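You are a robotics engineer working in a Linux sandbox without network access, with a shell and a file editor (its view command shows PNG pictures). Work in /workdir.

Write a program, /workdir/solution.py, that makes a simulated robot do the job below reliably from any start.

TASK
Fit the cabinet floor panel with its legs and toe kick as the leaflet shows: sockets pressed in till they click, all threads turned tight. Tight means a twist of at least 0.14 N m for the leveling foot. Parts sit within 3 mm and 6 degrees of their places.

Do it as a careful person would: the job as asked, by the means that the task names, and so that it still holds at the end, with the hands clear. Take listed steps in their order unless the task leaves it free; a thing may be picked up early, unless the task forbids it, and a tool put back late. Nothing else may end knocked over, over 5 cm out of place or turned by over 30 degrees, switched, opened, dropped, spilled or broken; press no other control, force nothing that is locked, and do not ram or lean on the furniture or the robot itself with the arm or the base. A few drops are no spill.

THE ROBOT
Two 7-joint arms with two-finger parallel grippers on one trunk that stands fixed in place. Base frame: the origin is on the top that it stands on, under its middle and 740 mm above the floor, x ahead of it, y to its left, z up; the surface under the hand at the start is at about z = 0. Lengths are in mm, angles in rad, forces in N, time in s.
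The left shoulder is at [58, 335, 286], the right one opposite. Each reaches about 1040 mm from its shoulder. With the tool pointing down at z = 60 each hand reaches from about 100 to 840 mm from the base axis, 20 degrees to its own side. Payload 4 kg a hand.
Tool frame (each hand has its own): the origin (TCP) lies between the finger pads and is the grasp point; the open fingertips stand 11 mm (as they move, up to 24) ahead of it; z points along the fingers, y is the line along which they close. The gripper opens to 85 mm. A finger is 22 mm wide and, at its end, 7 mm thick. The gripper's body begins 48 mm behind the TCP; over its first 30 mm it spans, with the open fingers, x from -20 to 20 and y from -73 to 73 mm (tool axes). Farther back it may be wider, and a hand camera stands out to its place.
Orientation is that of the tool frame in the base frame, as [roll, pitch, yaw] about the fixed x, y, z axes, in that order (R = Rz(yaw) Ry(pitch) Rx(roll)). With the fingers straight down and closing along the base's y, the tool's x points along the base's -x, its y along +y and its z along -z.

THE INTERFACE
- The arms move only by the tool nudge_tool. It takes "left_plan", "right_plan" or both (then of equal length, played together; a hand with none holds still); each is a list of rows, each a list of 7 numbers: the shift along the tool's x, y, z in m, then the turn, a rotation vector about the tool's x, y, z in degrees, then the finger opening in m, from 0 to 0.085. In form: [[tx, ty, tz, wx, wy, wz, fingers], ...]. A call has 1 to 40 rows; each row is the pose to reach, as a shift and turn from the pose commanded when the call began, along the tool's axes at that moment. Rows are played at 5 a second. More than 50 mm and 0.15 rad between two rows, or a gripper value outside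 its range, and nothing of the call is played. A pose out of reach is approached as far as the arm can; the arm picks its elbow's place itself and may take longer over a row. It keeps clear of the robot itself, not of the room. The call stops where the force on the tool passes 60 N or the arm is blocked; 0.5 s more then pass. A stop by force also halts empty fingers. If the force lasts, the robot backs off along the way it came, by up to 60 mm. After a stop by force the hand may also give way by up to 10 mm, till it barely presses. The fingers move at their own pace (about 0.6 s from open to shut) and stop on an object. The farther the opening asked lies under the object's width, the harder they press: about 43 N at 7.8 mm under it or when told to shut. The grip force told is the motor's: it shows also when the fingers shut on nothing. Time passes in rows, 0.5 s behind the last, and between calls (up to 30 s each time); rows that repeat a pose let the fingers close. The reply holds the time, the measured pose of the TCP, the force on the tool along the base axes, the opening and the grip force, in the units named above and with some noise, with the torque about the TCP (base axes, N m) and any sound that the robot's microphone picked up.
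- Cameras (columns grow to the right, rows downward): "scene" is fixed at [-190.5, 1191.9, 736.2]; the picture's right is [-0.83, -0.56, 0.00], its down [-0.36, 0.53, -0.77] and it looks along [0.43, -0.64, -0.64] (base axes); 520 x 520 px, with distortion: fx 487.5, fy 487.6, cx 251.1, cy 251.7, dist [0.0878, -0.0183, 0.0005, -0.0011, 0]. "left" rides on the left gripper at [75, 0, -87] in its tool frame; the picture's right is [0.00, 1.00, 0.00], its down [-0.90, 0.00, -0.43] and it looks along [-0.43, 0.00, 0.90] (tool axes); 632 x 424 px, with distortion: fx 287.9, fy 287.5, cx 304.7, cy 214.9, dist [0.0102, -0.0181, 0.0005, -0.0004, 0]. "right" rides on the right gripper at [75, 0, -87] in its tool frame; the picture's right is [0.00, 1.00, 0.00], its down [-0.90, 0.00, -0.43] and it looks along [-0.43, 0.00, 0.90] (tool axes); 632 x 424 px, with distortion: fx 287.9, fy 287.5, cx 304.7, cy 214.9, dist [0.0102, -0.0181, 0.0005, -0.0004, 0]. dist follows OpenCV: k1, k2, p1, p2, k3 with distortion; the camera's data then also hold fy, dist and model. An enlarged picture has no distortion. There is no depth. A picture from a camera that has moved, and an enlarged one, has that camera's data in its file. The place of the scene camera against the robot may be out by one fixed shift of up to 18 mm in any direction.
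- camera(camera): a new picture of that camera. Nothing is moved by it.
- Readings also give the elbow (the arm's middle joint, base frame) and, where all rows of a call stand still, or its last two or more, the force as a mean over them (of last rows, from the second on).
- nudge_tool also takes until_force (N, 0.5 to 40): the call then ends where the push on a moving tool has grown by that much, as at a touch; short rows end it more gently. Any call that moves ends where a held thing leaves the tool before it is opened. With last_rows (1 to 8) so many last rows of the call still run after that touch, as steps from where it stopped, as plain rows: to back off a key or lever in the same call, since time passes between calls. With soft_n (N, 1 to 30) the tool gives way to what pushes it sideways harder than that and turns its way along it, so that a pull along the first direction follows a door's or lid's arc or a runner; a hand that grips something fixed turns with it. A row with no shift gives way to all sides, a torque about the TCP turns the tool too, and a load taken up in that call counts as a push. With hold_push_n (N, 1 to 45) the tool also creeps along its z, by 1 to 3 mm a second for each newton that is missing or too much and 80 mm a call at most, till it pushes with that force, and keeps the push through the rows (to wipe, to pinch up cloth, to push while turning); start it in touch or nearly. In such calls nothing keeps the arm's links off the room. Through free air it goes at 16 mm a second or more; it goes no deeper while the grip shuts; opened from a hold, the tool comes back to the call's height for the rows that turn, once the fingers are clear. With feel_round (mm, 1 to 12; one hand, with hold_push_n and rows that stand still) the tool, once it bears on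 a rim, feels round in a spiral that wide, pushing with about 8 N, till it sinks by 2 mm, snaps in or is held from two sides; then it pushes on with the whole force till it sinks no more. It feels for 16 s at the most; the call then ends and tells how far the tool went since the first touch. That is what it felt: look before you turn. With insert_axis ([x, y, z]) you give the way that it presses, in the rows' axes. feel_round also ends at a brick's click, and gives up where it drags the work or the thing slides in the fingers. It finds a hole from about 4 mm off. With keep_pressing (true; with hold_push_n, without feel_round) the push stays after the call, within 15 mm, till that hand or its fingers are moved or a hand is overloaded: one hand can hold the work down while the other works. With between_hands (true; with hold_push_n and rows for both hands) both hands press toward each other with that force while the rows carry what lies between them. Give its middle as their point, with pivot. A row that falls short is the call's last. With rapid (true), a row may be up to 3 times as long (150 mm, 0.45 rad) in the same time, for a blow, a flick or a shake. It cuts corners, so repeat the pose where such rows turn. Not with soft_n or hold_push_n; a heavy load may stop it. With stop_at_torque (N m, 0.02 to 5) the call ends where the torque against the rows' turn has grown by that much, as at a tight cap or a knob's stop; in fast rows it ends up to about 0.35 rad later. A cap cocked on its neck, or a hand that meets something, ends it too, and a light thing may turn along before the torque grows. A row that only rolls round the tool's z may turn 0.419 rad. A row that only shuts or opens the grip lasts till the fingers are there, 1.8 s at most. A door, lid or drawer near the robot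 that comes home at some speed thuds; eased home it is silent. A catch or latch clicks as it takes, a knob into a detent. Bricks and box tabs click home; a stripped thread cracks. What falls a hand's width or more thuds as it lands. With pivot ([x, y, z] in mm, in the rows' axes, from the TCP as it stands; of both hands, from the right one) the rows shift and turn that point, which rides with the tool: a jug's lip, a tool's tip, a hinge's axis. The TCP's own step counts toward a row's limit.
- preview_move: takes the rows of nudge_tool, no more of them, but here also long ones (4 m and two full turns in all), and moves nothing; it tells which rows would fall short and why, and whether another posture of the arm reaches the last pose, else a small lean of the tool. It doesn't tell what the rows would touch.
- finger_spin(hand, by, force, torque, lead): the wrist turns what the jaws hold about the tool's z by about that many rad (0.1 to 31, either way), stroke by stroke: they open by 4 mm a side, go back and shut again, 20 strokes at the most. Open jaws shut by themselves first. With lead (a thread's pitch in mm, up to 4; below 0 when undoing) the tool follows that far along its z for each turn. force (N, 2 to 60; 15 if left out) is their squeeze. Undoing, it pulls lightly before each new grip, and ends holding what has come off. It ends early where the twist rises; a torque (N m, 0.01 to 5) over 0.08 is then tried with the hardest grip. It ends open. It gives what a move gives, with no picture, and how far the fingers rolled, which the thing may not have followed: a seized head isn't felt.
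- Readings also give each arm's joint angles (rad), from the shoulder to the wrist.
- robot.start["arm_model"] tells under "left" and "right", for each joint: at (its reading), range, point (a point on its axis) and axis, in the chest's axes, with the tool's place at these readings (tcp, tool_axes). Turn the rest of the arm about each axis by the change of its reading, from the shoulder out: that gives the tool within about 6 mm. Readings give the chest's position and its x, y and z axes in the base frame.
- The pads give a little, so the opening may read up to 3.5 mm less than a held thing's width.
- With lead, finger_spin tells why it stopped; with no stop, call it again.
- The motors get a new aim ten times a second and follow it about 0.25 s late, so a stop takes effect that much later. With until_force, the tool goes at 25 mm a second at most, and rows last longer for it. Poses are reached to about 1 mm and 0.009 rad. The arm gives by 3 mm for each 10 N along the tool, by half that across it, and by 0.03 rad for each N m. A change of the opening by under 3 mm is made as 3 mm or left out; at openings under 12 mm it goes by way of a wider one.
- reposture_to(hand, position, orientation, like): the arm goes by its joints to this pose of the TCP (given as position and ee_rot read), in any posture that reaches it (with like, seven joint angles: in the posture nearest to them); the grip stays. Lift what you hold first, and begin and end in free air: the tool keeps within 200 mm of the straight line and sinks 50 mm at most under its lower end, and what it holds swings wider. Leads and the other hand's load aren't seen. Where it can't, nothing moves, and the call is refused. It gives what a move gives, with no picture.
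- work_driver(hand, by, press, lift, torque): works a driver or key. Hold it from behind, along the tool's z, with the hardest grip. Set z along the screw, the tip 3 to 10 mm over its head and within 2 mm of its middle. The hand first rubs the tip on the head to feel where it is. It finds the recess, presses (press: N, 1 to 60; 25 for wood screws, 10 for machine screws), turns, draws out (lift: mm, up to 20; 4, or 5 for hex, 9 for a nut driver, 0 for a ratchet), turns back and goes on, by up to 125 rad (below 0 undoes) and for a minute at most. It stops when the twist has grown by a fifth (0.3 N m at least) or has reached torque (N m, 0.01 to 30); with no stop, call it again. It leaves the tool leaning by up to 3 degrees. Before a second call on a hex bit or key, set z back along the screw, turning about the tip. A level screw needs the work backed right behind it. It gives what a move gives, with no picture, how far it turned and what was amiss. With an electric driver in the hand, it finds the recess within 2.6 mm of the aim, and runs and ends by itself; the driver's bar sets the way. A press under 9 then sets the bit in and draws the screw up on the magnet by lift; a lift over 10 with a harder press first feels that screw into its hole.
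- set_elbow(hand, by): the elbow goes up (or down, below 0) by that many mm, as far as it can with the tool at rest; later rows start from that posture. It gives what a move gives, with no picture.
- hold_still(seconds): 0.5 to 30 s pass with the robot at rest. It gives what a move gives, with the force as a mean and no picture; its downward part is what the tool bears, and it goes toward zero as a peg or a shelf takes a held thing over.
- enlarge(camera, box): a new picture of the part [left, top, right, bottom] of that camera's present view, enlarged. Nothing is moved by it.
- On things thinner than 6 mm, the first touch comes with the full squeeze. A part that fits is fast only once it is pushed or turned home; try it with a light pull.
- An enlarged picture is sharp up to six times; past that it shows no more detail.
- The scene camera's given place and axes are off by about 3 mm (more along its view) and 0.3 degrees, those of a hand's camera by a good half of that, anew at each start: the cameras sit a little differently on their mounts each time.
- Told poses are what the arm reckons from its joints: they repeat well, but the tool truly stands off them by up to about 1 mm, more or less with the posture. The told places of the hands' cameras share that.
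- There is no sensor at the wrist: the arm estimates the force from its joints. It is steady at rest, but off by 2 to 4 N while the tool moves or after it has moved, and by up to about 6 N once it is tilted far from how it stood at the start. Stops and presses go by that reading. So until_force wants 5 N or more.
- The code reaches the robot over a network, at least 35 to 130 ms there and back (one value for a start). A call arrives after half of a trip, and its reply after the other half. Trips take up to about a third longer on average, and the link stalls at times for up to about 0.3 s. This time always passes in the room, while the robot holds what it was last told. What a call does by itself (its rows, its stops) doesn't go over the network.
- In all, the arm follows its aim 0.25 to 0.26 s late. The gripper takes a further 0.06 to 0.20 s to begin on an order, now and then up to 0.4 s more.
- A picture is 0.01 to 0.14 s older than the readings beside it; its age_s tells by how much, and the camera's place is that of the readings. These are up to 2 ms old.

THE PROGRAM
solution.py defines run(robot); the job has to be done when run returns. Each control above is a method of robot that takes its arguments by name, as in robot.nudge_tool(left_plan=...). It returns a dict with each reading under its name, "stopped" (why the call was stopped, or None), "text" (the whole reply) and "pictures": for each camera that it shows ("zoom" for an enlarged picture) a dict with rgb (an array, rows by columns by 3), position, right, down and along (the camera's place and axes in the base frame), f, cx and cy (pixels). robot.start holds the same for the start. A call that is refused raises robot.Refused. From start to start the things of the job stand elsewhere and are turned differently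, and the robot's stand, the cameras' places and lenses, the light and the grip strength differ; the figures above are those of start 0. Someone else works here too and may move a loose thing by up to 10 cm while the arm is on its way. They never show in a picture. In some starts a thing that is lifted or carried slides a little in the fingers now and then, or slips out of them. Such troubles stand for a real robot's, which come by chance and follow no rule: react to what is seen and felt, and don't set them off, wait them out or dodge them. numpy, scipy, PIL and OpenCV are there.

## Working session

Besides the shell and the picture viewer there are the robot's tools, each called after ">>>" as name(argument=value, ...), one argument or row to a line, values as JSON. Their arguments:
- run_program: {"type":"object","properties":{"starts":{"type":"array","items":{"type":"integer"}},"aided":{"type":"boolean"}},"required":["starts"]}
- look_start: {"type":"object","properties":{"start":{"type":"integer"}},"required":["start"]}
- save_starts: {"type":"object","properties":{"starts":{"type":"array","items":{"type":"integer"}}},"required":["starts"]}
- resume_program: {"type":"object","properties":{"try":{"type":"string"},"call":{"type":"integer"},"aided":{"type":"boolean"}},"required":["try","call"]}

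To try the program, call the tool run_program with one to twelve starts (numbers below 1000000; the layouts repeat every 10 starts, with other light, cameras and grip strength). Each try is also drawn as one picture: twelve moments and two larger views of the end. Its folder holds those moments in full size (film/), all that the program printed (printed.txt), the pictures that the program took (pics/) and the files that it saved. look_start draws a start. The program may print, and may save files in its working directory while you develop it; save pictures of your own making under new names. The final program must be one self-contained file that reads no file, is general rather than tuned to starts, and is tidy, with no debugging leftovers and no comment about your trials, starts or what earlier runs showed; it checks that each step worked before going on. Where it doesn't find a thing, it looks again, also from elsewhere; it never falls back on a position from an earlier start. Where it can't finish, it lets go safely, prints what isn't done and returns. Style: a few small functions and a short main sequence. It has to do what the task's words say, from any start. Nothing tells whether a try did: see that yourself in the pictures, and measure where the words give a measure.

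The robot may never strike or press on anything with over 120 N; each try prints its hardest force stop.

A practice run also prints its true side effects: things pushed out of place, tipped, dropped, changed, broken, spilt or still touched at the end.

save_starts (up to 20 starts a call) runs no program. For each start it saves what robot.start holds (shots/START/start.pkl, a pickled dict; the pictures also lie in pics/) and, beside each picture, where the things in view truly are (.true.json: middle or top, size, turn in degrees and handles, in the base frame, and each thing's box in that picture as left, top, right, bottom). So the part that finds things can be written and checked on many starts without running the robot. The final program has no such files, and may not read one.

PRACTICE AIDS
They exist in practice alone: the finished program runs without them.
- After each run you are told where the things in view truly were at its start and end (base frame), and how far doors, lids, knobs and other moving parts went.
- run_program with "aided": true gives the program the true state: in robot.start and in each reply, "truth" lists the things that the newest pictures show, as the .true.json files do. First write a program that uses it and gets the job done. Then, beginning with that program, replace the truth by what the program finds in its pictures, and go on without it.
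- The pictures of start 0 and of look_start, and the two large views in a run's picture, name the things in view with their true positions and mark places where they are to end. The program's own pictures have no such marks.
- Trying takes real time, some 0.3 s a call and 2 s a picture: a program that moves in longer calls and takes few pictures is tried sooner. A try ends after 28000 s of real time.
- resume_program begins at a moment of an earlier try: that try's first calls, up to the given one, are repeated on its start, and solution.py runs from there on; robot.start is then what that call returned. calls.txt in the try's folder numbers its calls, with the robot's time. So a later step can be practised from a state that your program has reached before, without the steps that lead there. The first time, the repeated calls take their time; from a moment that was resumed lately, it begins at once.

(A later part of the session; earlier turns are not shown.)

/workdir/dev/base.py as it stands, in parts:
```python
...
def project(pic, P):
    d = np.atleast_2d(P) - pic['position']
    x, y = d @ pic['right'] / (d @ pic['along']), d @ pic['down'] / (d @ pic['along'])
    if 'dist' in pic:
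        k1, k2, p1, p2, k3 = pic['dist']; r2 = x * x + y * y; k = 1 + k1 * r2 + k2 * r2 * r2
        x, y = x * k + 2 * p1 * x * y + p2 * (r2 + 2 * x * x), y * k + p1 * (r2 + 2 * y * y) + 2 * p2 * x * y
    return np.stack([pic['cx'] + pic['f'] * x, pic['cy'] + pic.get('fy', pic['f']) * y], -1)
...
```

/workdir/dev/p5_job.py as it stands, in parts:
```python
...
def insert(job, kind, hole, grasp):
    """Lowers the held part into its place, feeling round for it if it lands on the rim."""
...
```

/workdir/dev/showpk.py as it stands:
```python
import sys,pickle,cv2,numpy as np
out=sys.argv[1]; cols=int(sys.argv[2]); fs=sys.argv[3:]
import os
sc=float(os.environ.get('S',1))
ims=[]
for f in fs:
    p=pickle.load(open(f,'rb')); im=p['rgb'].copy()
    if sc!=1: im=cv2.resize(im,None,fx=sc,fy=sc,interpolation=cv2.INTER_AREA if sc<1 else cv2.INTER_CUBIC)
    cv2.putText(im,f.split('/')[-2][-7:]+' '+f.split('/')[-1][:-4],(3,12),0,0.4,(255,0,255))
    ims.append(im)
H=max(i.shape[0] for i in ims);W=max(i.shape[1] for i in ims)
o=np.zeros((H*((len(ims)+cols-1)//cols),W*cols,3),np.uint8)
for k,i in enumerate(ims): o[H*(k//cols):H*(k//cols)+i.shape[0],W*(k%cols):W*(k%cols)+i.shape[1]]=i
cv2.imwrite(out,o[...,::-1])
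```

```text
truly, at the end (base frame, mm): cabinet floor panel middle [333.0, 199.0, 10.0], turned -91.0 degrees; cabinet leg middle [269.0, 305.0, 72.0], turned 21.0 degrees; cabinet leg middle [410.0, 302.0, 72.0], turned 51.0 degrees; cabinet leg middle [265.0, 96.0, 72.0], turned 43.0 degrees; cabinet leg middle [406.0, 93.0, 72.0], turned 125.0 degrees; toe kick middle [254.0, 201.0, 65.0], turned -91.0 degrees; leg socket middle [265.0, 95.0, 29.0], turned 73.0 degrees; leveling foot middle [410.0, 302.0, 129.0], turned 12.0 degrees; leg socket middle [407.0, 92.0, 29.0], turned -72.0 degrees; leveling foot middle [406.0, 93.0, 129.0], turned -154.0 degrees; leg socket middle [269.0, 305.0, 29.0], turned 15.0 degrees; leveling foot middle [269.0, 305.0, 129.0], turned -9.0 degrees; leg socket middle [411.0, 302.0, 29.0], turned 64.0 degrees; leveling foot middle [265.0, 96.0, 129.0], turned 103.0 degrees; teal box right side middle [140.0, 779.0, 2.0], turned to 0.0 degrees (shut 90.0, open 0.0); hinge pack middle [215.0, 685.0, 11.0], turned -87.0 degrees
truly, parts that move: teal box right side turns from 90 (shut) to 0 (open) degrees: 0 at the start, 0 to 0 on the way, 0 at the end; teal box right lid wing turns from 90 (shut) to 0 (open) degrees: 0 at the start, 0 to 0 on the way, 0 at the end; teal box lid turns from 90 (shut) to 0 (open) degrees: 0 at the start, 0 to 0 on the way, 0 at the end; teal box right front ear turns from 90 (shut) to 0 (open) degrees: -0 at the start, -0 to -0 on the way, -0 at the end
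 in tool [ 0.  -0.1 22.4] tilt 0 yaw -116.0 gap 38.8
   held socket off [-0.7  0.1 -0.6] tilt 0 gap 38.8
[195s 162r] plan_part socket [397. 479.   0.] left yaw -90 lean -16 cost 7.2 -> 0 left yaw 105 lean -16 cost 7.4
    lift leg socket centre in tool [ 3.1  0.2 23.9] tilt 0 yaw -180.0 gap 38.8
   held socket off [-0.4  0.3  0.2] tilt 0 gap 38.8
[228s 193r] plan_part leg [328. -39.   0.] left yaw 120 lean 0 cost 0.0 -> 3 left yaw 150 lean 0 cost 0.0
    lift cabinet leg centre in tool [-0.9  0.4 28.7] tilt 0 yaw 95.0 gap 32.0
   held leg off [ 0.9  0.7 -0.4] tilt 0 gap 32.0
[247s 211r] plan_part leg [244.   2.   0.] left yaw 120 lean 0 cost 0.0 -> 1 left yaw 135 lean 0 cost 0.0
    lift cabinet leg centre in tool [-0.8  0.5 28.9] tilt 0 yaw 29.0 gap 32.0
   held leg off [ 0.   0.2 -1.4] tilt 0 gap 32.0
[266s 228r] plan_part leg [430. -32.   0.] left yaw 135 lean 0 cost 0.7 -> 2 left yaw 135 lean 0 cost 0.6
    lift cabinet leg centre in tool [ 0.1  0.5 28.3] tilt 0 yaw 51.0 gap 31.6
   held leg off [-0.3  0.8  0.6] tilt 0 gap 31.6
[287s 250r] plan_part leg [127. 192.   0.] right yaw -120 lean 0 cost 2.7 -> 0 right yaw -105 lean 0 cost 7.1
    lift cabinet leg centre in tool [ 0.7  0.5 28.9] tilt 0 yaw 7.0 gap 31.6
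   held leg off [-0.7  1.1 -0.5] tilt 0 gap 31.6
[318s 278r] plan_kick left yaw 180 lean -8 cost 5.4 -> left yaw 89 lean -8 cost 5.3
    lift toe kick centre in tool [  2.9 -24.   37.8] tilt 0 yaw 0.0 gap 11.9
    fit_kick toe kick centre in tool [  3.5 -24.3  37.5] tilt 0 yaw -91.0 gap 11.9
[351s 309r] plan_part foot [ 249. -139.    0.] left yaw 105 lean 0 cost 0.0 -> 3 left yaw 150 lean 0 cost 0.0
    lift leveling foot centre in tool [-0.8  0.5 21.8] tilt 0 yaw 161.0 gap 49.0
   held foot off [ 0.6  0.6 -1.5] tilt 1 gap 49.0
[371s 327r] plan_part foot [ 103. -162.    0.] left yaw 105 lean 0 cost 0.0 -> 2 left yaw -180 lean 0 cost 0.0
    lift leveling foot centre in tool [-0.9  0.7 21.3] tilt 0 yaw -63.0 gap 49.0
   held foot off [ 1.6  0.9 -0.7] tilt 0 gap 49.0
[392s 348r] plan_part foot [ 592. -103.    0.] right yaw 105 lean -8 cost 9.2 -> 1 right yaw -180 lean -8 cost 6.7
    lift leveling foot centre in tool [ 1.3 -0.5 20.8] tilt 0 yaw 28.0 gap 49.3
   held foot off [-0.4  0.5  0.2] tilt 0 gap 49.3
[422s 373r] plan_part foot [108.  14.   0.] left yaw 165 lean -16 cost 10.8 -> 0 left yaw -180 lean -16 cost 8.3
    lift leveling foot centre in tool [ 1.9 -0.2 20.4] tilt 0 yaw -23.0 gap 49.3
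   held foot off [ 0.   0.2 -0.1] tilt 0 gap 49.3

start 37: the program ran to its end; ended at 453 s after 270 calls; force stops 0; side effects: none; picture: runs/022_start37/film.png
truly, at the start (base frame, mm): cabinet floor panel middle [320.0, 167.0, 10.0], turned -89.0 degrees; cabinet leg middle [104.0, -35.0, 47.0], turned 143.0 degrees; cabinet leg middle [189.0, -29.0, 47.0], turned 3.0 degrees; cabinet leg middle [152.0, 98.0, 47.0], turned 8.0 degrees; cabinet leg middle [469.0, -136.0, 47.0], turned 96.0 degrees; toe kick middle [350.0, 399.0, 52.0], turned 0.0 degrees; leg socket middle [252.0, 492.0, 21.0], turned 24.0 degrees; leveling foot middle [37.0, -109.0, 16.0], turned 52.0 degrees; leg socket middle [102.0, 514.0, 21.0], turned 50.0 degrees; leveling foot middle [229.0, -97.0, 16.0], turned 61.0 degrees; leg socket middle [316.0, 580.0, 21.0], turned 175.0 degrees; leveling foot middle [400.0, -82.0, 16.0], turned 66.0 degrees; leg socket middle [580.0, 446.0, 21.0], turned 9.0 degrees; leveling foot middle [566.0, -118.0, 16.0], turned -63.0 degrees; bumper tin middle [425.0, 685.0, 10.0], turned -90.0 degrees; leaflet middle [604.0, 170.0, 133.0], turned -90.0 degrees
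truly, at the end (base frame, mm): cabinet floor panel middle [320.0, 166.0, 10.0], turned -89.0 degrees; cabinet leg middle [252.0, 270.0, 72.0], turned 157.0 degrees; cabinet leg middle [395.0, 272.0, 72.0], turned 34.0 degrees; cabinet leg middle [398.0, 63.0, 72.0], turned 37.0 degrees; cabinet leg middle [256.0, 60.0, 72.0], turned 127.0 degrees; toe kick middle [241.0, 165.0, 65.0], turned -89.0 degrees; leg socket middle [398.0, 62.0, 29.0], turned -81.0 degrees; leveling foot middle [256.0, 60.0, 129.0], turned 125.0 degrees; leg socket middle [253.0, 270.0, 29.0], turned -54.0 degrees; leveling foot middle [252.0, 270.0, 129.0], turned 143.0 degrees; leg socket middle [256.0, 60.0, 29.0], turned 72.0 degrees; leveling foot middle [398.0, 63.0, 129.0], turned 66.0 degrees; leg socket middle [395.0, 272.0, 29.0], turned -110.0 degrees; leveling foot middle [395.0, 272.0, 129.0], turned -3.0 degrees; teal box right side middle [140.0, 779.0, 2.0], turned to 0.0 degrees (shut 90.0, open 0.0); teal box right front ear middle [28.0, 779.0, 2.0], turned to -0.0 degrees (shut 90.0, open 0.0)
truly, parts that move: teal box right side turns from 90 (shut) to 0 (open) degrees: 0 at the start, 0 to 0 on the way, 0 at the end; teal box right front ear turns from 90 (shut) to 0 (open) degrees: -0 at the start, -0 to -0 on the way, -0 at the end; teal box right lid wing turns from 90 (shut) to 0 (open) degrees: 0 at the start, 0 to 0 on the way, 0 at the end; teal box lid turns from 90 (shut) to 0 (open) degrees: 0 at the start, 0 to 0 on the way, 0 at the end
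cket centre in tool [ 1.   0.  23.4] tilt 0 yaw 10.0 gap 38.4
   held socket off [-0.1  0.2 -0.5] tilt 0 gap 38.4
[198s 167r] plan_part socket [102. 514.   0.] left yaw -105 lean -16 cost 6.4 -> 0 left yaw 150 lean -16 cost 6.4
    lift leg socket centre in tool [ 3.4  0.3 24.2] tilt 0 yaw 50.0 gap 38.9
   held socket off [-0.2 -0.9 -0.7] tilt 0 gap 38.9
[229s 198r] plan_part leg [152.  98.   0.] left yaw 105 lean 0 cost 0.0 -> 3 left yaw 135 lean 0 cost 0.0
    lift cabinet leg centre in tool [ 0.2  0.2 28. ] tilt 0 yaw 8.0 gap 31.6
   held leg off [ 0.8  0.1 -0.2] tilt 0 gap 31.6
[250s 217r] plan_part leg [189. -29.   0.] left yaw 135 lean 0 cost 0.2 -> 2 left yaw 165 lean 0 cost 0.0
    lift cabinet leg centre in tool [ 0.6  0.2 29. ] tilt 0 yaw 3.0 gap 31.9
   held leg off [ 0.8 -0.2 -0.9] tilt 0 gap 31.9
[271s 237r] plan_part leg [ 469. -136.    0.] right yaw -150 lean 0 cost 1.5 -> 1 right yaw -120 lean 0 cost 1.5
    lift cabinet leg centre in tool [ 0.8  0.1 29.3] tilt 0 yaw 96.0 gap 31.9
   held leg off [-1.  -0.1 -1.5] tilt 0 gap 31.9
[299s 262r] plan_part leg [104. -35.   0.] left yaw 150 lean -16 cost 8.4 -> 0 left yaw 165 lean -16 cost 7.9
    lift cabinet leg centre in tool [ 4.1  0.1 28.6] tilt 0 yaw 142.0 gap 31.6
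   held leg off [ 0.3 -0.  -0.4] tilt 1 gap 31.6
[333s 292r] plan_kick left yaw 180 lean 0 cost 0.0 -> left yaw 91 lean 0 cost 0.6
    lift toe kick centre in tool [ -1.2 -24.4  38.5] tilt 0 yaw 0.0 gap 12.0
    fit_kick toe kick centre in tool [ -0.3 -24.7  41.3] tilt 0 yaw -89.0 gap 12.0
[356s 317r] plan_part foot [229. -97.   0.] left yaw 105 lean 0 cost 0.0 -> 0 left yaw -180 lean 0 cost 0.6
    lift leveling foot centre in tool [ 0.7 -0.1 21.6] tilt 0 yaw 61.0 gap 50.1
   held foot off [-0.2 -0.3 -0.7] tilt 1 gap 50.1
[377s 337r] plan_part foot [400. -82.   0.] left yaw 135 lean 0 cost 0.7 -> 3 left yaw 135 lean 0 cost 0.0
    lift leveling foot centre in tool [-1.1 -0.5 22.1] tilt 0 yaw 66.0 gap 50.1
   held foot off [ 1.2  0.3 -1.2] tilt 0 gap 50.1
[397s 357r] plan_part foot [ 566. -118.    0.] left yaw 105 lean 0 cost 6.4 -> 2 left yaw 165 lean 0 cost 0.0
    lift leveling foot centre in tool [-0.2  0.3 20.8] tilt 0 yaw -63.0 gap 49.3
   held foot off [-0.6  0.2 -0.7] tilt 0 gap 49.3
[424s 380r] plan_part foot [  37. -109.    0.] left yaw 105 lean -8 cost 6.4 -> 1 left yaw -180 lean -8 cost 4.4
    lift leveling foot centre in tool [ 1.5 -0.1 20.4] tilt 0 yaw 52.0 gap 49.3
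   held foot off [-1.   0.6 -0.4] tilt 0 gap 49.3

start 39: the program ran to its end; ended at 480 s after 279 calls; force stops 0; side effects: none; picture: runs/022_start39/film.png
truly, at the start (base frame, mm): cabinet floor panel middle [364.0, -23.0, 10.0], turned -93.0 degrees; cabinet leg middle [130.0, -223.0, 47.0], turned -62.0 degrees; cabinet leg middle [399.0, -274.0, 47.0], turned 82.0 degrees; cabinet leg middle [93.0, -83.0, 47.0], turned 90.0 degrees; cabinet leg middle [450.0, -226.0, 47.0], turned -3.0 degrees; toe kick middle [350.0, 199.0, 52.0], turned 0.0 degrees; leg socket middle [152.0, 357.0, 21.0], turned -82.0 degrees; leveling foot middle [218.0, -229.0, 16.0], turned 10.0 degrees; leg socket middle [143.0, 237.0, 21.0], turned 95.0 degrees; leveling foot middle [331.0, -268.0, 16.0], turned -141.0 degrees; leg socket middle [418.0, 303.0, 21.0], turned 41.0 degrees; leveling foot middle [273.0, -374.0, 16.0], turned 92.0 degrees; leg socket middle [601.0, 270.0, 21.0], turned 64.0 degrees; leveling foot middle [617.0, -311.0, 16.0], turned 111.0 degrees; leaflet middle [604.0, -30.0, 133.0], turned -90.0 degrees; bumper tin middle [425.0, 485.0, 10.0], turned -90.0 degrees
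truly, at the end (base frame, mm): cabinet floor panel middle [364.0, -24.0, 10.0], turned -93.0 degrees; cabinet leg middle [445.0, 77.0, 72.0], turned -108.0 degrees; cabinet leg middle [434.0, -133.0, 72.0], turned 96.0 degrees; cabinet leg middle [292.0, -126.0, 72.0], turned 149.0 degrees; cabinet leg middle [303.0, 84.0, 72.0], turned -2.0 degrees; toe kick middle [284.0, -20.0, 65.0], turned -93.0 degrees; leg socket middle [445.0, 77.0, 29.0], turned 143.0 degrees; leveling foot middle [445.0, 77.0, 129.0], turned 70.0 degrees; leg socket middle [434.0, -133.0, 29.0], turned 168.0 degrees; leveling foot middle [303.0, 84.0, 129.0], turned -156.0 degrees; leg socket middle [304.0, 84.0, 29.0], turned -3.0 degrees; leveling foot middle [434.0, -133.0, 129.0], turned 136.0 degrees; leg socket middle [293.0, -125.0, 29.0], turned -41.0 degrees; leveling foot middle [292.0, -126.0, 129.0], turned -174.0 degrees; teal box middle [140.0, 700.0, 2.0], turned -90.0 degrees; teal box left side middle [140.0, 821.0, 2.0], turned to 0.0 degrees (shut 90.0, open 0.0)
truly, parts that move: teal box left side turns from 90 (shut) to 0 (open) degrees: 0 at the start, 0 to 0 on the way, 0 at the end; teal box right lid wing turns from 90 (shut) to 0 (open) degrees: 0 at the start, 0 to 0 on the way, 0 at the end; teal box left lid wing turns from 90 (shut) to 0 (open) degrees: 0 at the start, 0 to 0 on the way, 0 at the end
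 22.6] tilt 0 yaw 94.0 gap 38.1
   held socket off [ 1.1 -0.  -0.1] tilt 0 gap 38.1
[207s 167r] plan_part socket [152. 357.   0.] left yaw -165 lean -33 cost 14.7 -> 2 left yaw 60 lean -33 cost 17.2
    lift leg socket centre in tool [ 7.6  0.  24.8] tilt 0 yaw -82.0 gap 38.9
   held socket off [ 0.2  0.4 -0.9] tilt 0 gap 38.9
[239s 197r] plan_part leg [ 399. -274.    0.] right yaw -165 lean 0 cost 1.6 -> 3 right yaw -150 lean 0 cost 1.5
    lift cabinet leg centre in tool [-0.7 -0.3 28.8] tilt 0 yaw 82.0 gap 31.9
   held leg off [ 0.3  0.5 -0.3] tilt 0 gap 31.9
[269s 222r] plan_part leg [ 450. -226.    0.] right yaw -120 lean 0 cost 0.6 -> 0 right yaw -120 lean 0 cost 0.0
    lift cabinet leg centre in tool [ 0.3  0.2 29.1] tilt 0 yaw -2.0 gap 31.6
   held leg off [ 0.6  0.3 -0.7] tilt 0 gap 31.6
[292s 245r] plan_part leg [ 93. -83.   0.] right yaw 165 lean -8 cost 5.1 -> 1 right yaw -135 lean -8 cost 3.2
    lift cabinet leg centre in tool [ 2.8  0.2 28.2] tilt 0 yaw 90.0 gap 31.6
   held leg off [ 0.6 -0.4 -0.3] tilt 0 gap 31.6
[315s 268r] plan_part leg [ 130. -223.    0.] left yaw -165 lean 0 cost 7.9 -> 2 left yaw 150 lean 0 cost 1.5
    lift cabinet leg centre in tool [-0.1  0.2 28.5] tilt 0 yaw -63.0 gap 31.1
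   held leg off [ 0.1  0.5 -0.1] tilt 0 gap 31.1
[352s 299r] plan_kick left yaw 180 lean 0 cost 0.2 -> left yaw 87 lean 0 cost 0.3
    lift toe kick centre in tool [ -0.5 -23.6  38.2] tilt 0 yaw 0.0 gap 12.0
    fit_kick toe kick centre in tool [ -0.6 -23.2  38.4] tilt 0 yaw -93.0 gap 12.0
[375s 323r] plan_part foot [ 218. -229.    0.] left yaw 90 lean 0 cost 3.7 -> 2 left yaw 150 lean 0 cost 0.0
    lift leveling foot centre in tool [-0.4  1.  21.1] tilt 0 yaw 10.0 gap 49.3
   held foot off [ 0.8  0.8 -0.6] tilt 1 gap 49.3
[395s 341r] plan_part foot [ 331. -268.    0.] right yaw -165 lean 0 cost 1.5 -> 0 right yaw -180 lean 0 cost 3.5
    lift leveling foot centre in tool [-1.9  0.3 21.5] tilt 0 yaw -141.0 gap 50.1
   held foot off [ 1.8  0.3 -0.7] tilt 0 gap 50.1
[424s 364r] plan_part foot [ 273. -374.    0.] right yaw 165 lean -8 cost 3.2 -> 3 right yaw -150 lean -8 cost 3.2
    lift leveling foot centre in tool [ 0.7 -0.  21.1] tilt 0 yaw 91.0 gap 49.6
   held foot off [0.4 0.1 0.3] tilt 0 gap 49.6
[444s 383r] plan_part foot [ 617. -311.    0.] right yaw 105 lean -8 cost 6.9 -> 1 right yaw -180 lean -8 cost 4.2
    lift leveling foot centre in tool [ 0.5  0.8 20.6] tilt 0 yaw 112.0 gap 49.6
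   held foot off [ 0.5 -0.   0.6] tilt 0 gap 49.6

start 30: the program ran to its end; ended at 420 s after 259 calls; force stops 0; side effects: none; picture: runs/022_start30/film.png
truly, at the start (base frame, mm): cabinet floor panel middle [256.0, 536.0, 10.0], turned -88.0 degrees; cabinet leg middle [394.0, 165.0, 47.0], turned -41.0 degrees; cabinet leg middle [424.0, 575.0, 47.0], turned 86.0 degrees; cabinet leg middle [340.0, 286.0, 47.0], turned -98.0 degrees; cabinet leg middle [254.0, 306.0, 47.0], turned 91.0 degrees; toe kick middle [300.0, 749.0, 52.0], turned 0.0 degrees; leg socket middle [40.0, 790.0, 21.0], turned -139.0 degrees; leveling foot middle [52.0, 605.0, 16.0], turned 13.0 degrees; leg socket middle [229.0, 904.0, 21.0], turned 117.0 degrees; leveling foot middle [426.0, 247.0, 16.0], turned -131.0 degrees; leg socket middle [328.0, 919.0, 21.0], turned -34.0 degrees; leveling foot middle [218.0, 210.0, 16.0], turned 117.0 degrees; leg socket middle [543.0, 790.0, 21.0], turned -108.0 degrees; leveling foot middle [531.0, 202.0, 16.0], turned -32.0 degrees; leaflet middle [554.0, 520.0, 133.0], turned -90.0 degrees; wall tile middle [405.0, 67.0, 5.0], turned -89.0 degrees
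truly, at the end (base frame, mm): cabinet floor panel middle [256.0, 536.0, 10.0], turned -88.0 degrees; cabinet leg middle [336.0, 433.0, 72.0], turned 4.0 degrees; cabinet leg middle [329.0, 644.0, 72.0], turned -33.0 degrees; cabinet leg middle [187.0, 639.0, 72.0], turned -5.0 degrees; cabinet leg middle [194.0, 429.0, 72.0], turned 121.0 degrees; toe kick middle [177.0, 534.0, 65.0], turned -88.0 degrees; leg socket middle [336.0, 434.0, 29.0], turned 150.0 degrees; leveling foot middle [329.0, 644.0, 129.0], turned -92.0 degrees; leg socket middle [329.0, 644.0, 29.0], turned 102.0 degrees; leveling foot middle [336.0, 433.0, 129.0], turned -41.0 degrees; leg socket middle [187.0, 639.0, 29.0], turned -161.0 degrees; leveling foot middle [194.0, 429.0, 129.0], turned 146.0 degrees; leg socket middle [194.0, 429.0, 29.0], turned 147.0 degrees; leveling foot middle [187.0, 639.0, 129.0], turned -17.0 degrees
g socket centre in tool [-0.7  0.5 22.4] tilt 0 yaw -34.0 gap 38.9
   held socket off [ 0.3 -0.2 -1.1] tilt 1 gap 38.5
[160s 139r] plan_part socket [543. 790.   0.] left yaw -45 lean -24 cost 23.9 -> 1 left yaw -150 lean -24 cost 9.6
    lift leg socket centre in tool [ 5.4  0.8 23.7] tilt 0 yaw -108.0 gap 38.9
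   held socket off [-0.9  0.6 -1.1] tilt 0 gap 38.9
[199s 175r] plan_part leg [394. 165.   0.] left yaw 150 lean 0 cost 0.0 -> 3 left yaw -165 lean 0 cost 0.0
    lift cabinet leg centre in tool [-0.6  0.1 28.1] tilt 0 yaw -41.0 gap 31.3
   held leg off [0.7 0.2 0.5] tilt 0 gap 31.3
[220s 195r] plan_part leg [340. 286.   0.] left yaw 165 lean 0 cost 0.0 -> 0 left yaw -105 lean 0 cost 0.0
    lift cabinet leg centre in tool [-1.1 -0.5 33.6] tilt 0 yaw -96.0 gap 31.7
   held leg off [ 1.3  0.3 -4.5] tilt 0 gap 31.7
[243s 217r] plan_part leg [424. 575.   0.] left yaw -15 lean 0 cost 6.2 -> 2 left yaw -135 lean 0 cost 0.0
    lift cabinet leg centre in tool [ 0.1 -0.1 28.1] tilt 0 yaw 86.0 gap 31.3
   held leg off [-1.6  0.3  0.3] tilt 0 gap 31.3
[274s 245r] plan_part leg [254. 306.   0.] left yaw -180 lean -16 cost 6.4 -> 1 left yaw -150 lean -16 cost 6.4
    lift cabinet leg centre in tool [ 4.5 -0.1 28.8] tilt 0 yaw 91.0 gap 32.0
   held leg off [0.4 0.7 0.1] tilt 0 gap 32.0
[294s 265r] plan_kick left yaw 0 lean -8 cost 11.4 -> left yaw -88 lean -8 cost 3.3
    lift toe kick centre in tool [ 3.3 25.  38.3] tilt 0 yaw 0.0 gap 11.9
    fit_kick toe kick centre in tool [ 4.4 24.8 39.2] tilt 0 yaw -88.0 gap 11.9
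[324s 295r] plan_part foot [ 52. 605.   0.] left yaw -30 lean 0 cost 1.0 -> 2 left yaw -135 lean 0 cost 0.0
    lift leveling foot centre in tool [-0.1  1.1 21.5] tilt 0 yaw 13.0 gap 50.0
   held foot off [ 0.2 -0.1  0.3] tilt 0 gap 50.0
[346s 317r] plan_part foot [426. 247.   0.] left yaw 105 lean 0 cost 1.2 -> 3 left yaw -165 lean 0 cost 0.0
    lift leveling foot centre in tool [ 0.5  0.4 21.7] tilt 0 yaw -131.0 gap 49.0
   held foot off [-0.9  0.9 -0.9] tilt 1 gap 49.0
[368s 337r] plan_part foot [531. 202.   0.] left yaw 165 lean 0 cost 0.0 -> 0 left yaw -180 lean 0 cost 2.1
    lift leveling foot centre in tool [-0.7  0.5 21.3] tilt 0 yaw -32.0 gap 49.7
   held foot off [ 0.7 -0.2 -0.3] tilt 0 gap 49.7
[393s 360r] plan_part foot [218. 210.   0.] left yaw 150 lean -16 cost 6.4 -> 1 left yaw -180 lean -16 cost 7.1
    lift leveling foot centre in tool [ 2.8  0.5 20.3] tilt 0 yaw 117.0 gap 49.0
   held foot off [-0.5 -0.  -0.3] tilt 0 gap 49.0

start 38: the program ran to its end; ended at 360 s after 218 calls; force stops 0; side effects: none; picture: runs/022_start38/film.png
truly, at the start (base frame, mm): cabinet floor panel middle [308.0, 377.0, 10.0], turned -93.0 degrees; cabinet leg middle [254.0, 163.0, 47.0], turned 150.0 degrees; cabinet leg middle [403.0, 17.0, 47.0], turned 15.0 degrees; cabinet leg middle [570.0, 117.0, 47.0], turned 17.0 degrees; cabinet leg middle [596.0, 47.0, 47.0], turned 26.0 degrees; toe kick middle [335.0, 584.0, 46.0], turned 180.0 degrees; leg socket middle [139.0, 682.0, 21.0], turned 5.0 degrees; leveling foot middle [499.0, 99.0, 16.0], turned 84.0 degrees; leg socket middle [229.0, 697.0, 21.0], turned 121.0 degrees; leveling foot middle [19.0, 174.0, 16.0], turned -71.0 degrees; leg socket middle [411.0, 779.0, 21.0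], turned -121.0 degrees; leveling foot middle [190.0, 50.0, 16.0], turned -58.0 degrees; leg socket middle [548.0, 740.0, 21.0], turned -174.0 degrees; leveling foot middle [400.0, 156.0, 16.0], turned -136.0 degrees; wall tile middle [375.0, -83.0, 5.0], turned -88.0 degrees; wall tile middle [455.0, -83.0, 5.0], turned -89.0 degrees
truly, at the end (base frame, mm): cabinet floor panel middle [308.0, 377.0, 10.0], turned -93.0 degrees; cabinet leg middle [378.0, 268.0, 72.0], turned 179.0 degrees; cabinet leg middle [390.0, 477.0, 72.0], turned 87.0 degrees; cabinet leg middle [237.0, 275.0, 72.0], turned 92.0 degrees; cabinet leg middle [248.0, 485.0, 72.0], turned 116.0 degrees; toe kick middle [229.0, 380.0, 65.0], turned -93.0 degrees; leg socket middle [237.0, 276.0, 29.0], turned -102.0 degrees; leveling foot middle [499.0, 99.0, 16.0], turned 84.0 degrees; leg socket middle [390.0, 477.0, 29.0], turned 90.0 degrees; leveling foot middle [19.0, 174.0, 16.0], turned -71.0 degrees; leg socket middle [378.0, 268.0, 29.0], turned 179.0 degrees; leveling foot middle [190.0, 50.0, 16.0], turned -58.0 degrees; leg socket middle [248.0, 485.0, 29.0], turned 122.0 degrees; leveling foot middle [400.0, 156.0, 16.0], turned -136.0 degrees; hinge pack middle [215.0, 885.0, 11.0], turned -87.0 degrees; pin carton middle [290.0, 885.0, 10.0], turned -94.0 degrees
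truly, parts that move: teal box right side turns from 90 (shut) to 0 (open) degrees: 0 at the start, 0 to 0 on the way, 0 at the end
cabinet leg', [570.0, 117.0, 47.0], 0), ('cabinet leg', [596.0, 47.0, 47.0], 0), ('toe kick', [335.0, 584.0, 46.0], 0), ('leg socket', [237.0, 276.0, 29.0], 0), ('leveling foot', [499.0, 99.0, 16.0], 0), ('leg socket', [390.0, 478.0, 29.0], 0), ('leveling foot', [19.0, 174.0, 16.0], 0), ('leg socket', [378.0, 268.0, 29.0], 0), ('leveling foot', [190.0, 50.0, 16.0], 0), ('leg socket', [547.0, 677.0, 21.0], 0), ('leveling foot', [400.0, 156.0, 16.0], 0)]
[208s 173r] plan_part socket [547. 677.   0.] left yaw -150 lean -8 cost 8.8 -> 0 left yaw 150 lean -8 cost 4.1
    lift leg socket centre in tool [ 1.8  0.3 22.7] tilt 0 yaw -179.0 gap 38.7
   held socket off [-0.3  0.3 -0.1] tilt 0 gap 38.7
[236s 199r] plan_part leg [403.  17.   0.] left yaw 135 lean 0 cost 0.0 -> 2 left yaw -150 lean 0 cost 0.0
    lift cabinet leg centre in tool [ 0.1  1.1 28.1] tilt 1 yaw 14.0 gap 31.7
   held leg off [-0.4  0.3 -1.3] tilt 1 gap 31.2
[258s 219r] plan_part leg [254. 163.   0.] left yaw 135 lean 0 cost 0.0 -> 3 left yaw 165 lean 0 cost 0.0
    lift cabinet leg centre in tool [-0.9  0.5 28.9] tilt 0 yaw 150.0 gap 31.7
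   held leg off [ 0.7  1.  -1. ] tilt 0 gap 31.7
[278s 240r] plan_part leg [596.  47.   0.] left yaw 135 lean 0 cost 4.0 -> 0 left yaw -135 lean 0 cost 0.0
    lift cabinet leg centre in tool [ 0.6  0.8 28. ] tilt 0 yaw 26.0 gap 31.9
   held leg off [-0.   0.1  0.7] tilt 0 gap 31.9
[304s 264r] plan_part leg [570. 117.   0.] left yaw 90 lean -8 cost 16.1 -> 1 left yaw 165 lean -8 cost 3.2
    lift cabinet leg centre in tool [ 2.  -0.4 29. ] tilt 0 yaw 17.0 gap 31.7
   held leg off [ 0.7  0.5 -1.3] tilt 0 gap 31.7
[331s 289r] plan_kick left yaw 180 lean -24 cost 11.2 -> left yaw -93 lean -24 cost 17.5
    lift toe kick centre in tool [ 9.8 24.1 35.9] tilt 0 yaw 180.0 gap 12.1
    fit_kick toe kick centre in tool [11.6 24.3 40.3] tilt 0 yaw -93.0 gap 12.1
RETRY the toe kick did not slide down
   at [204.6 386.7 110.4] gap 12.1 [('cabinet leg', [378.0, 268.0, 72.0], 0), ('cabinet leg', [390.0, 477.0, 72.0], 0), ('cabinet leg', [237.0, 275.0, 72.0], 0), ('cabinet leg', [248.0, 485.0, 72.0], 0), ('toe kick', [229.0, 380.0, 65.0], 0), ('leg socket', [237.0, 276.0, 29.0], 0), ('leveling foot', [499.0, 99.0, 16.0], 0), ('leg socket', [390.0, 477.0, 29.0], 0), ('leveling foot', [19.0, 174.0, 16.0], 0), ('leg socket', [378.0, 268.0, 29.0], 0), ('leveling foot', [190.0, 50.0, 16.0], 0), ('leg socket', [248.0, 485.0, 29.0], 0), ('leveling foot', [400.0, 156.0, 16.0], 0)]

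start 33: the program ran to its end; ended at 357 s after 204 calls; force stops 0; side effects: none; picture: runs/022_start33/film.png
truly, at the start (base frame, mm): cabinet floor panel middle [364.0, -22.0, 10.0], turned -89.0 degrees; cabinet leg middle [453.0, -227.0, 47.0], turned 119.0 degrees; cabinet leg middle [371.0, -223.0, 47.0], turned -89.0 degrees; cabinet leg middle [541.0, -335.0, 47.0], turned -61.0 degrees; cabinet leg middle [202.0, -213.0, 47.0], turned -81.0 degrees; toe kick middle [350.0, 199.0, 52.0], turned 0.0 degrees; leg socket middle [280.0, 283.0, 21.0], turned 103.0 degrees; leveling foot middle [156.0, 10.0, 16.0], turned -127.0 degrees; leg socket middle [387.0, 312.0, 21.0], turned -177.0 degrees; leveling foot middle [268.0, -271.0, 16.0], turned -94.0 degrees; leg socket middle [168.0, 335.0, 21.0], turned -147.0 degrees; leveling foot middle [314.0, -348.0, 16.0], turned 84.0 degrees; leg socket middle [572.0, 312.0, 21.0], turned -94.0 degrees; leveling foot middle [390.0, -349.0, 16.0], turned -103.0 degrees; leaflet middle [604.0, -30.0, 133.0], turned -90.0 degrees; wall tile middle [455.0, -483.0, 5.0], turned -89.0 degrees
truly, at the end (base frame, mm): cabinet floor panel middle [364.0, -22.0, 10.0], turned -89.0 degrees; cabinet leg middle [296.0, 82.0, 72.0], turned 135.0 degrees; cabinet leg middle [442.0, -125.0, 72.0], turned -74.0 degrees; cabinet leg middle [300.0, -128.0, 72.0], turned -31.0 degrees; cabinet leg middle [438.0, 85.0, 72.0], turned -37.0 degrees; toe kick middle [284.0, -24.0, 65.0], turned -89.0 degrees; leg socket middle [438.0, 85.0, 29.0], turned 13.0 degrees; leveling foot middle [156.0, 10.0, 16.0], turned -127.0 degrees; leg socket middle [296.0, 82.0, 29.0], turned 123.0 degrees;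 leveling foot middle [268.0, -271.0, 16.0], turned -94.0 degrees; leg socket middle [442.0, -125.0, 29.0], turned -86.0 degrees; leveling foot middle [314.0, -348.0, 16.0], turned 84.0 degrees; leg socket middle [300.0, -128.0, 29.0], turned -125.0 degrees; leveling foot middle [390.0, -349.0, 16.0], turned -103.0 degrees; teal box middle [140.0, 700.0, 2.0], turned -90.0 degrees; teal box left side middle [140.0, 821.0, 2.0], turned to 0.0 degrees (shut 90.0, open 0.0)
truly, parts that move: teal box left side turns from 90 (shut) to 0 (open) degrees: 0 at the start, 0 to 0 on the way, 0 at the end; teal box front wall turns from 90 (shut) to 0 (open) degrees: -0 at the start, -0 to -0 on the way, -0 at the end; teal box back wall turns from 90 (shut) to 0 (open) degrees: -0 at the start, -0 to -0 on the way, -0 at the end; teal box right lid wing turns from 90 (shut) to 0 (open) degrees: 0 at the start, 0 to 0 on the way, 0 at the end; teal box left lid wing turns from 90 (shut) to 0 (open) degrees: 0 at the start, 0 to 0 on the way, 0 at the end; teal box right side turns from 90 (shut) to 0 (open) degrees: 0 at the start, 0 to 0 on the way, 0 at the end
 103r] plan_part socket [572. 312.   0.] left yaw 150 lean 0 cost 0.5 -> 1 left yaw 120 lean 0 cost 0.0
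    lift leg socket centre in tool [ 0.   0.1 23. ] tilt 0 yaw -94.0 gap 38.8
   held socket off [ 1.4  0.  -0.8] tilt 0 gap 38.8
[159s 131r] plan_part socket [280. 283.   0.] left yaw -150 lean -8 cost 3.5 -> 2 left yaw 120 lean -8 cost 3.4
    lift leg socket centre in tool [ 1.6 -0.2 23.6] tilt 0 yaw 103.0 gap 38.1
   held socket off [ 0.4  0.1 -0.4] tilt 0 gap 38.1
[186s 159r] plan_part socket [168. 335.   0.] right yaw -180 lean -8 cost 13.1 -> 3 right yaw -120 lean -8 cost 5.3
    lift leg socket centre in tool [ 1.3 -0.1 22.9] tilt 0 yaw -147.0 gap 38.8
   held socket off [-0.1 -0.1 -0. ] tilt 0 gap 38.8
[230s 199r] plan_part leg [ 371. -223.    0.] right yaw -165 lean 0 cost 0.0 -> 3 right yaw -150 lean 0 cost 0.0
    lift cabinet leg centre in tool [-0.1 -0.1 30.3] tilt 0 yaw -89.0 gap 31.5
   held leg off [ 0.3 -0.1 -1. ] tilt 0 gap 31.5
[249s 217r] plan_part leg [ 541. -335.    0.] right yaw -165 lean 0 cost 0.1 -> 1 right yaw -135 lean 0 cost 0.0
    lift cabinet leg centre in tool [ 0.4 -0.  28.8] tilt 0 yaw -61.0 gap 31.5
   held leg off [ 0.  -0.2 -0.4] tilt 0 gap 31.5
[270s 237r] plan_part leg [ 453. -227.    0.] right yaw -135 lean 0 cost 0.3 -> 0 right yaw -120 lean 0 cost 0.0
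    lift cabinet leg centre in tool [ 0.1  0.3 28.1] tilt 0 yaw 119.0 gap 31.5
   held leg off [0.1 0.1 0.2] tilt 0 gap 31.5
[292s 259r] plan_part leg [ 202. -213.    0.] left yaw 105 lean 0 cost 3.8 -> 2 left yaw 150 lean 0 cost 1.5
    lift cabinet leg centre in tool [-0.2  0.2 28.9] tilt 0 yaw -81.0 gap 31.5
   held leg off [ 0.3 -0.8 -1.1] tilt 0 gap 31.5
[326s 289r] plan_kick left yaw 180 lean 0 cost 0.2 -> left yaw 91 lean 0 cost 0.3
    lift toe kick centre in tool [  0.2 -24.5  38.1] tilt 0 yaw 0.0 gap 11.9
    fit_kick toe kick centre in tool [ -0.5 -23.9  42.4] tilt 0 yaw -89.0 gap 11.9
RETRY the toe kick did not slide down
   at [260.1 -24.  107.5] gap 11.9 [('cabinet leg', [296.0, 82.0, 72.0], 0), ('cabinet leg', [442.0, -125.0, 72.0], 0), ('cabinet leg', [300.0, -128.0, 72.0], 0), ('cabinet leg', [438.0, 85.0, 72.0], 0), ('toe kick', [284.0, -24.0, 65.0], 0), ('leg socket', [438.0, 85.0, 29.0], 0), ('leveling foot', [156.0, 10.0, 16.0], 0), ('leg socket', [296.0, 82.0, 29.0], 0), ('leveling foot', [268.0, -271.0, 16.0], 0), ('leg socket', [442.0, -125.0, 29.0], 0), ('leg socket', [300.0, -128.0, 29.0], 0), ('leveling foot', [390.0, -349.0, 16.0], 0)]
```

```bash
cd /workdir; cat > dev/stats.py <<'E'
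import sys,glob,pickle; sys.path.insert(0,'dev')
from base import *
import collections
for run in sorted(glob.glob('runs/022_*'))+['runs/021_start20','runs/021_start23','runs/021_start28','runs/020_start3']:
    S=collections.defaultdict(list)
    for f in sorted(glob.glob(run+'/d*_survey.pkl'))[:8]+sorted(glob.glob(run+'/d*_grip.pkl')):
        p=pickle.load(open(f,'rb')); im=cv2.blur(p['rgb'].astype(np.float32),(3,3))
        def at(P):
            u,v=project(p,P)[0]
            return im[int(v+.5),int(u+.5)] if 5<u<625 and 5<v<245 else None
        top=im[:245].reshape(-1,3)[::7]; L=np.log(top+2)
        w=(L[:,0]-L[:,2]); med=np.median(top[(w>0.3)&(top[:,1]>50)],0)
        S['wood'].append(med)
        for t in p['truth']:
            c=np.array([*t['centre'][:2],t['foot_top_z'][1]],float)
            if t['tilt']>5: continue
            n=t['name']
            if n=='cabinet leg': L_=[('leg',c),('legside',c-[0,0,35])]
            elif n=='leveling foot': L_=[('foot',c)]
            elif n=='leg socket': L_=[('bore',c),('ring',c+[16,0,0])]
            elif n=='cabinet floor panel': L_=[('panel',c+Rot.from_euler('z',t['yaw'],degrees=True).apply([0,40,0])),('label',c+Rot.from_euler('z',t['yaw'],degrees=True).apply([58,-62,0]))]
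            elif n=='toe kick': L_=[('kick',c+Rot.from_euler('z',t['yaw'],degrees=True).apply([0,-24.3,0]))]
            else: L_=[]
            for k,P in L_:
                v=at(P)
                if v is not None: S[k].append(v); S[k+'r'].append(np.log(v+2)-np.log(med+2))
    out=run[-7:]+' wood '+str(np.median(S['wood'],0).astype(int))
    for k in ('leg','legside','foot','ring','bore','kick','label','panel'):
        a=np.array(S[k+'r']); 
        if len(a): out+=f"\n   {k:8s} dG {np.percentile(a[:,1],[3,50,97])} dRB {np.percentile(a[:,0]-a[:,2],[3,50,97])} dRG {np.percentile(a[:,0]-a[:,1],[3,50,97])}" if run[-2:] in('31','35','37','30') else ''
    a=np.log(np.array(S['wood'])+2); b=np.log(np.array(S['leg'])+2)
    print(out,'\n   woodRB',np.percentile(a[:,0]-a[:,2],[0,50,100]),'legRB',np.percentile(b[:,0]-b[:,2],[0,50,100]))
E
python dev/stats.py; python dev/showpk.py m.png 3 runs/022_start31/d*trouble.pkl runs/022_start34/d*trouble.pkl runs/022_start3{2,5,7,0}/d*final.pkl runs/022_start3{8,3}/d*fit_kick.pkl
```

```text
start30 wood [139 114  81]
   leg      dG [-0.08  0.01  0.12] dRB [-0.54 -0.51 -0.47] dRG [-0.2  -0.19 -0.17]
   legside  dG [-0.64 -0.3   0.08] dRB [-0.59 -0.5  -0.43] dRG [-0.21 -0.19 -0.15]
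   foot     dG [-1.06 -0.74 -0.16] dRB [-0.49 -0.46 -0.17] dRG [-0.19 -0.17 -0.05]
   ring     dG [-1.58 -0.87  0.17] dRB [-0.53 -0.45  0.05] dRG [-0.18 -0.16  0.01]
   bore     dG [-3.68 -2.74 -0.04] dRB [-0.58 -0.43  0.1 ] dRG [-0.31 -0.16  0.03]
   kick     dG [-0.66 -0.48 -0.3 ] dRB [-0.7  -0.43 -0.11] dRG [-0.35 -0.2  -0.02]
   label    dG [-0.29 -0.13 -0.04] dRB [-1.39 -1.27 -0.39] dRG [-0.74 -0.64 -0.16]
   panel    dG [-0.01  0.17  0.2 ] dRB [0.01 0.04 0.12] dRG [-0.03 -0.01  0.03] 
   woodRB [0.49 0.52 0.56] legRB [0.   0.02 0.04]Traceback (most recent call last):
  File "/workdir/dev/stats.py", line 15, in <module>
    c=np.array([*t['centre'][:2],t['foot_top_z'][1]],float)
                                 ~^^^^^^^^^^^^^^
KeyError: 'foot_top_z'
```

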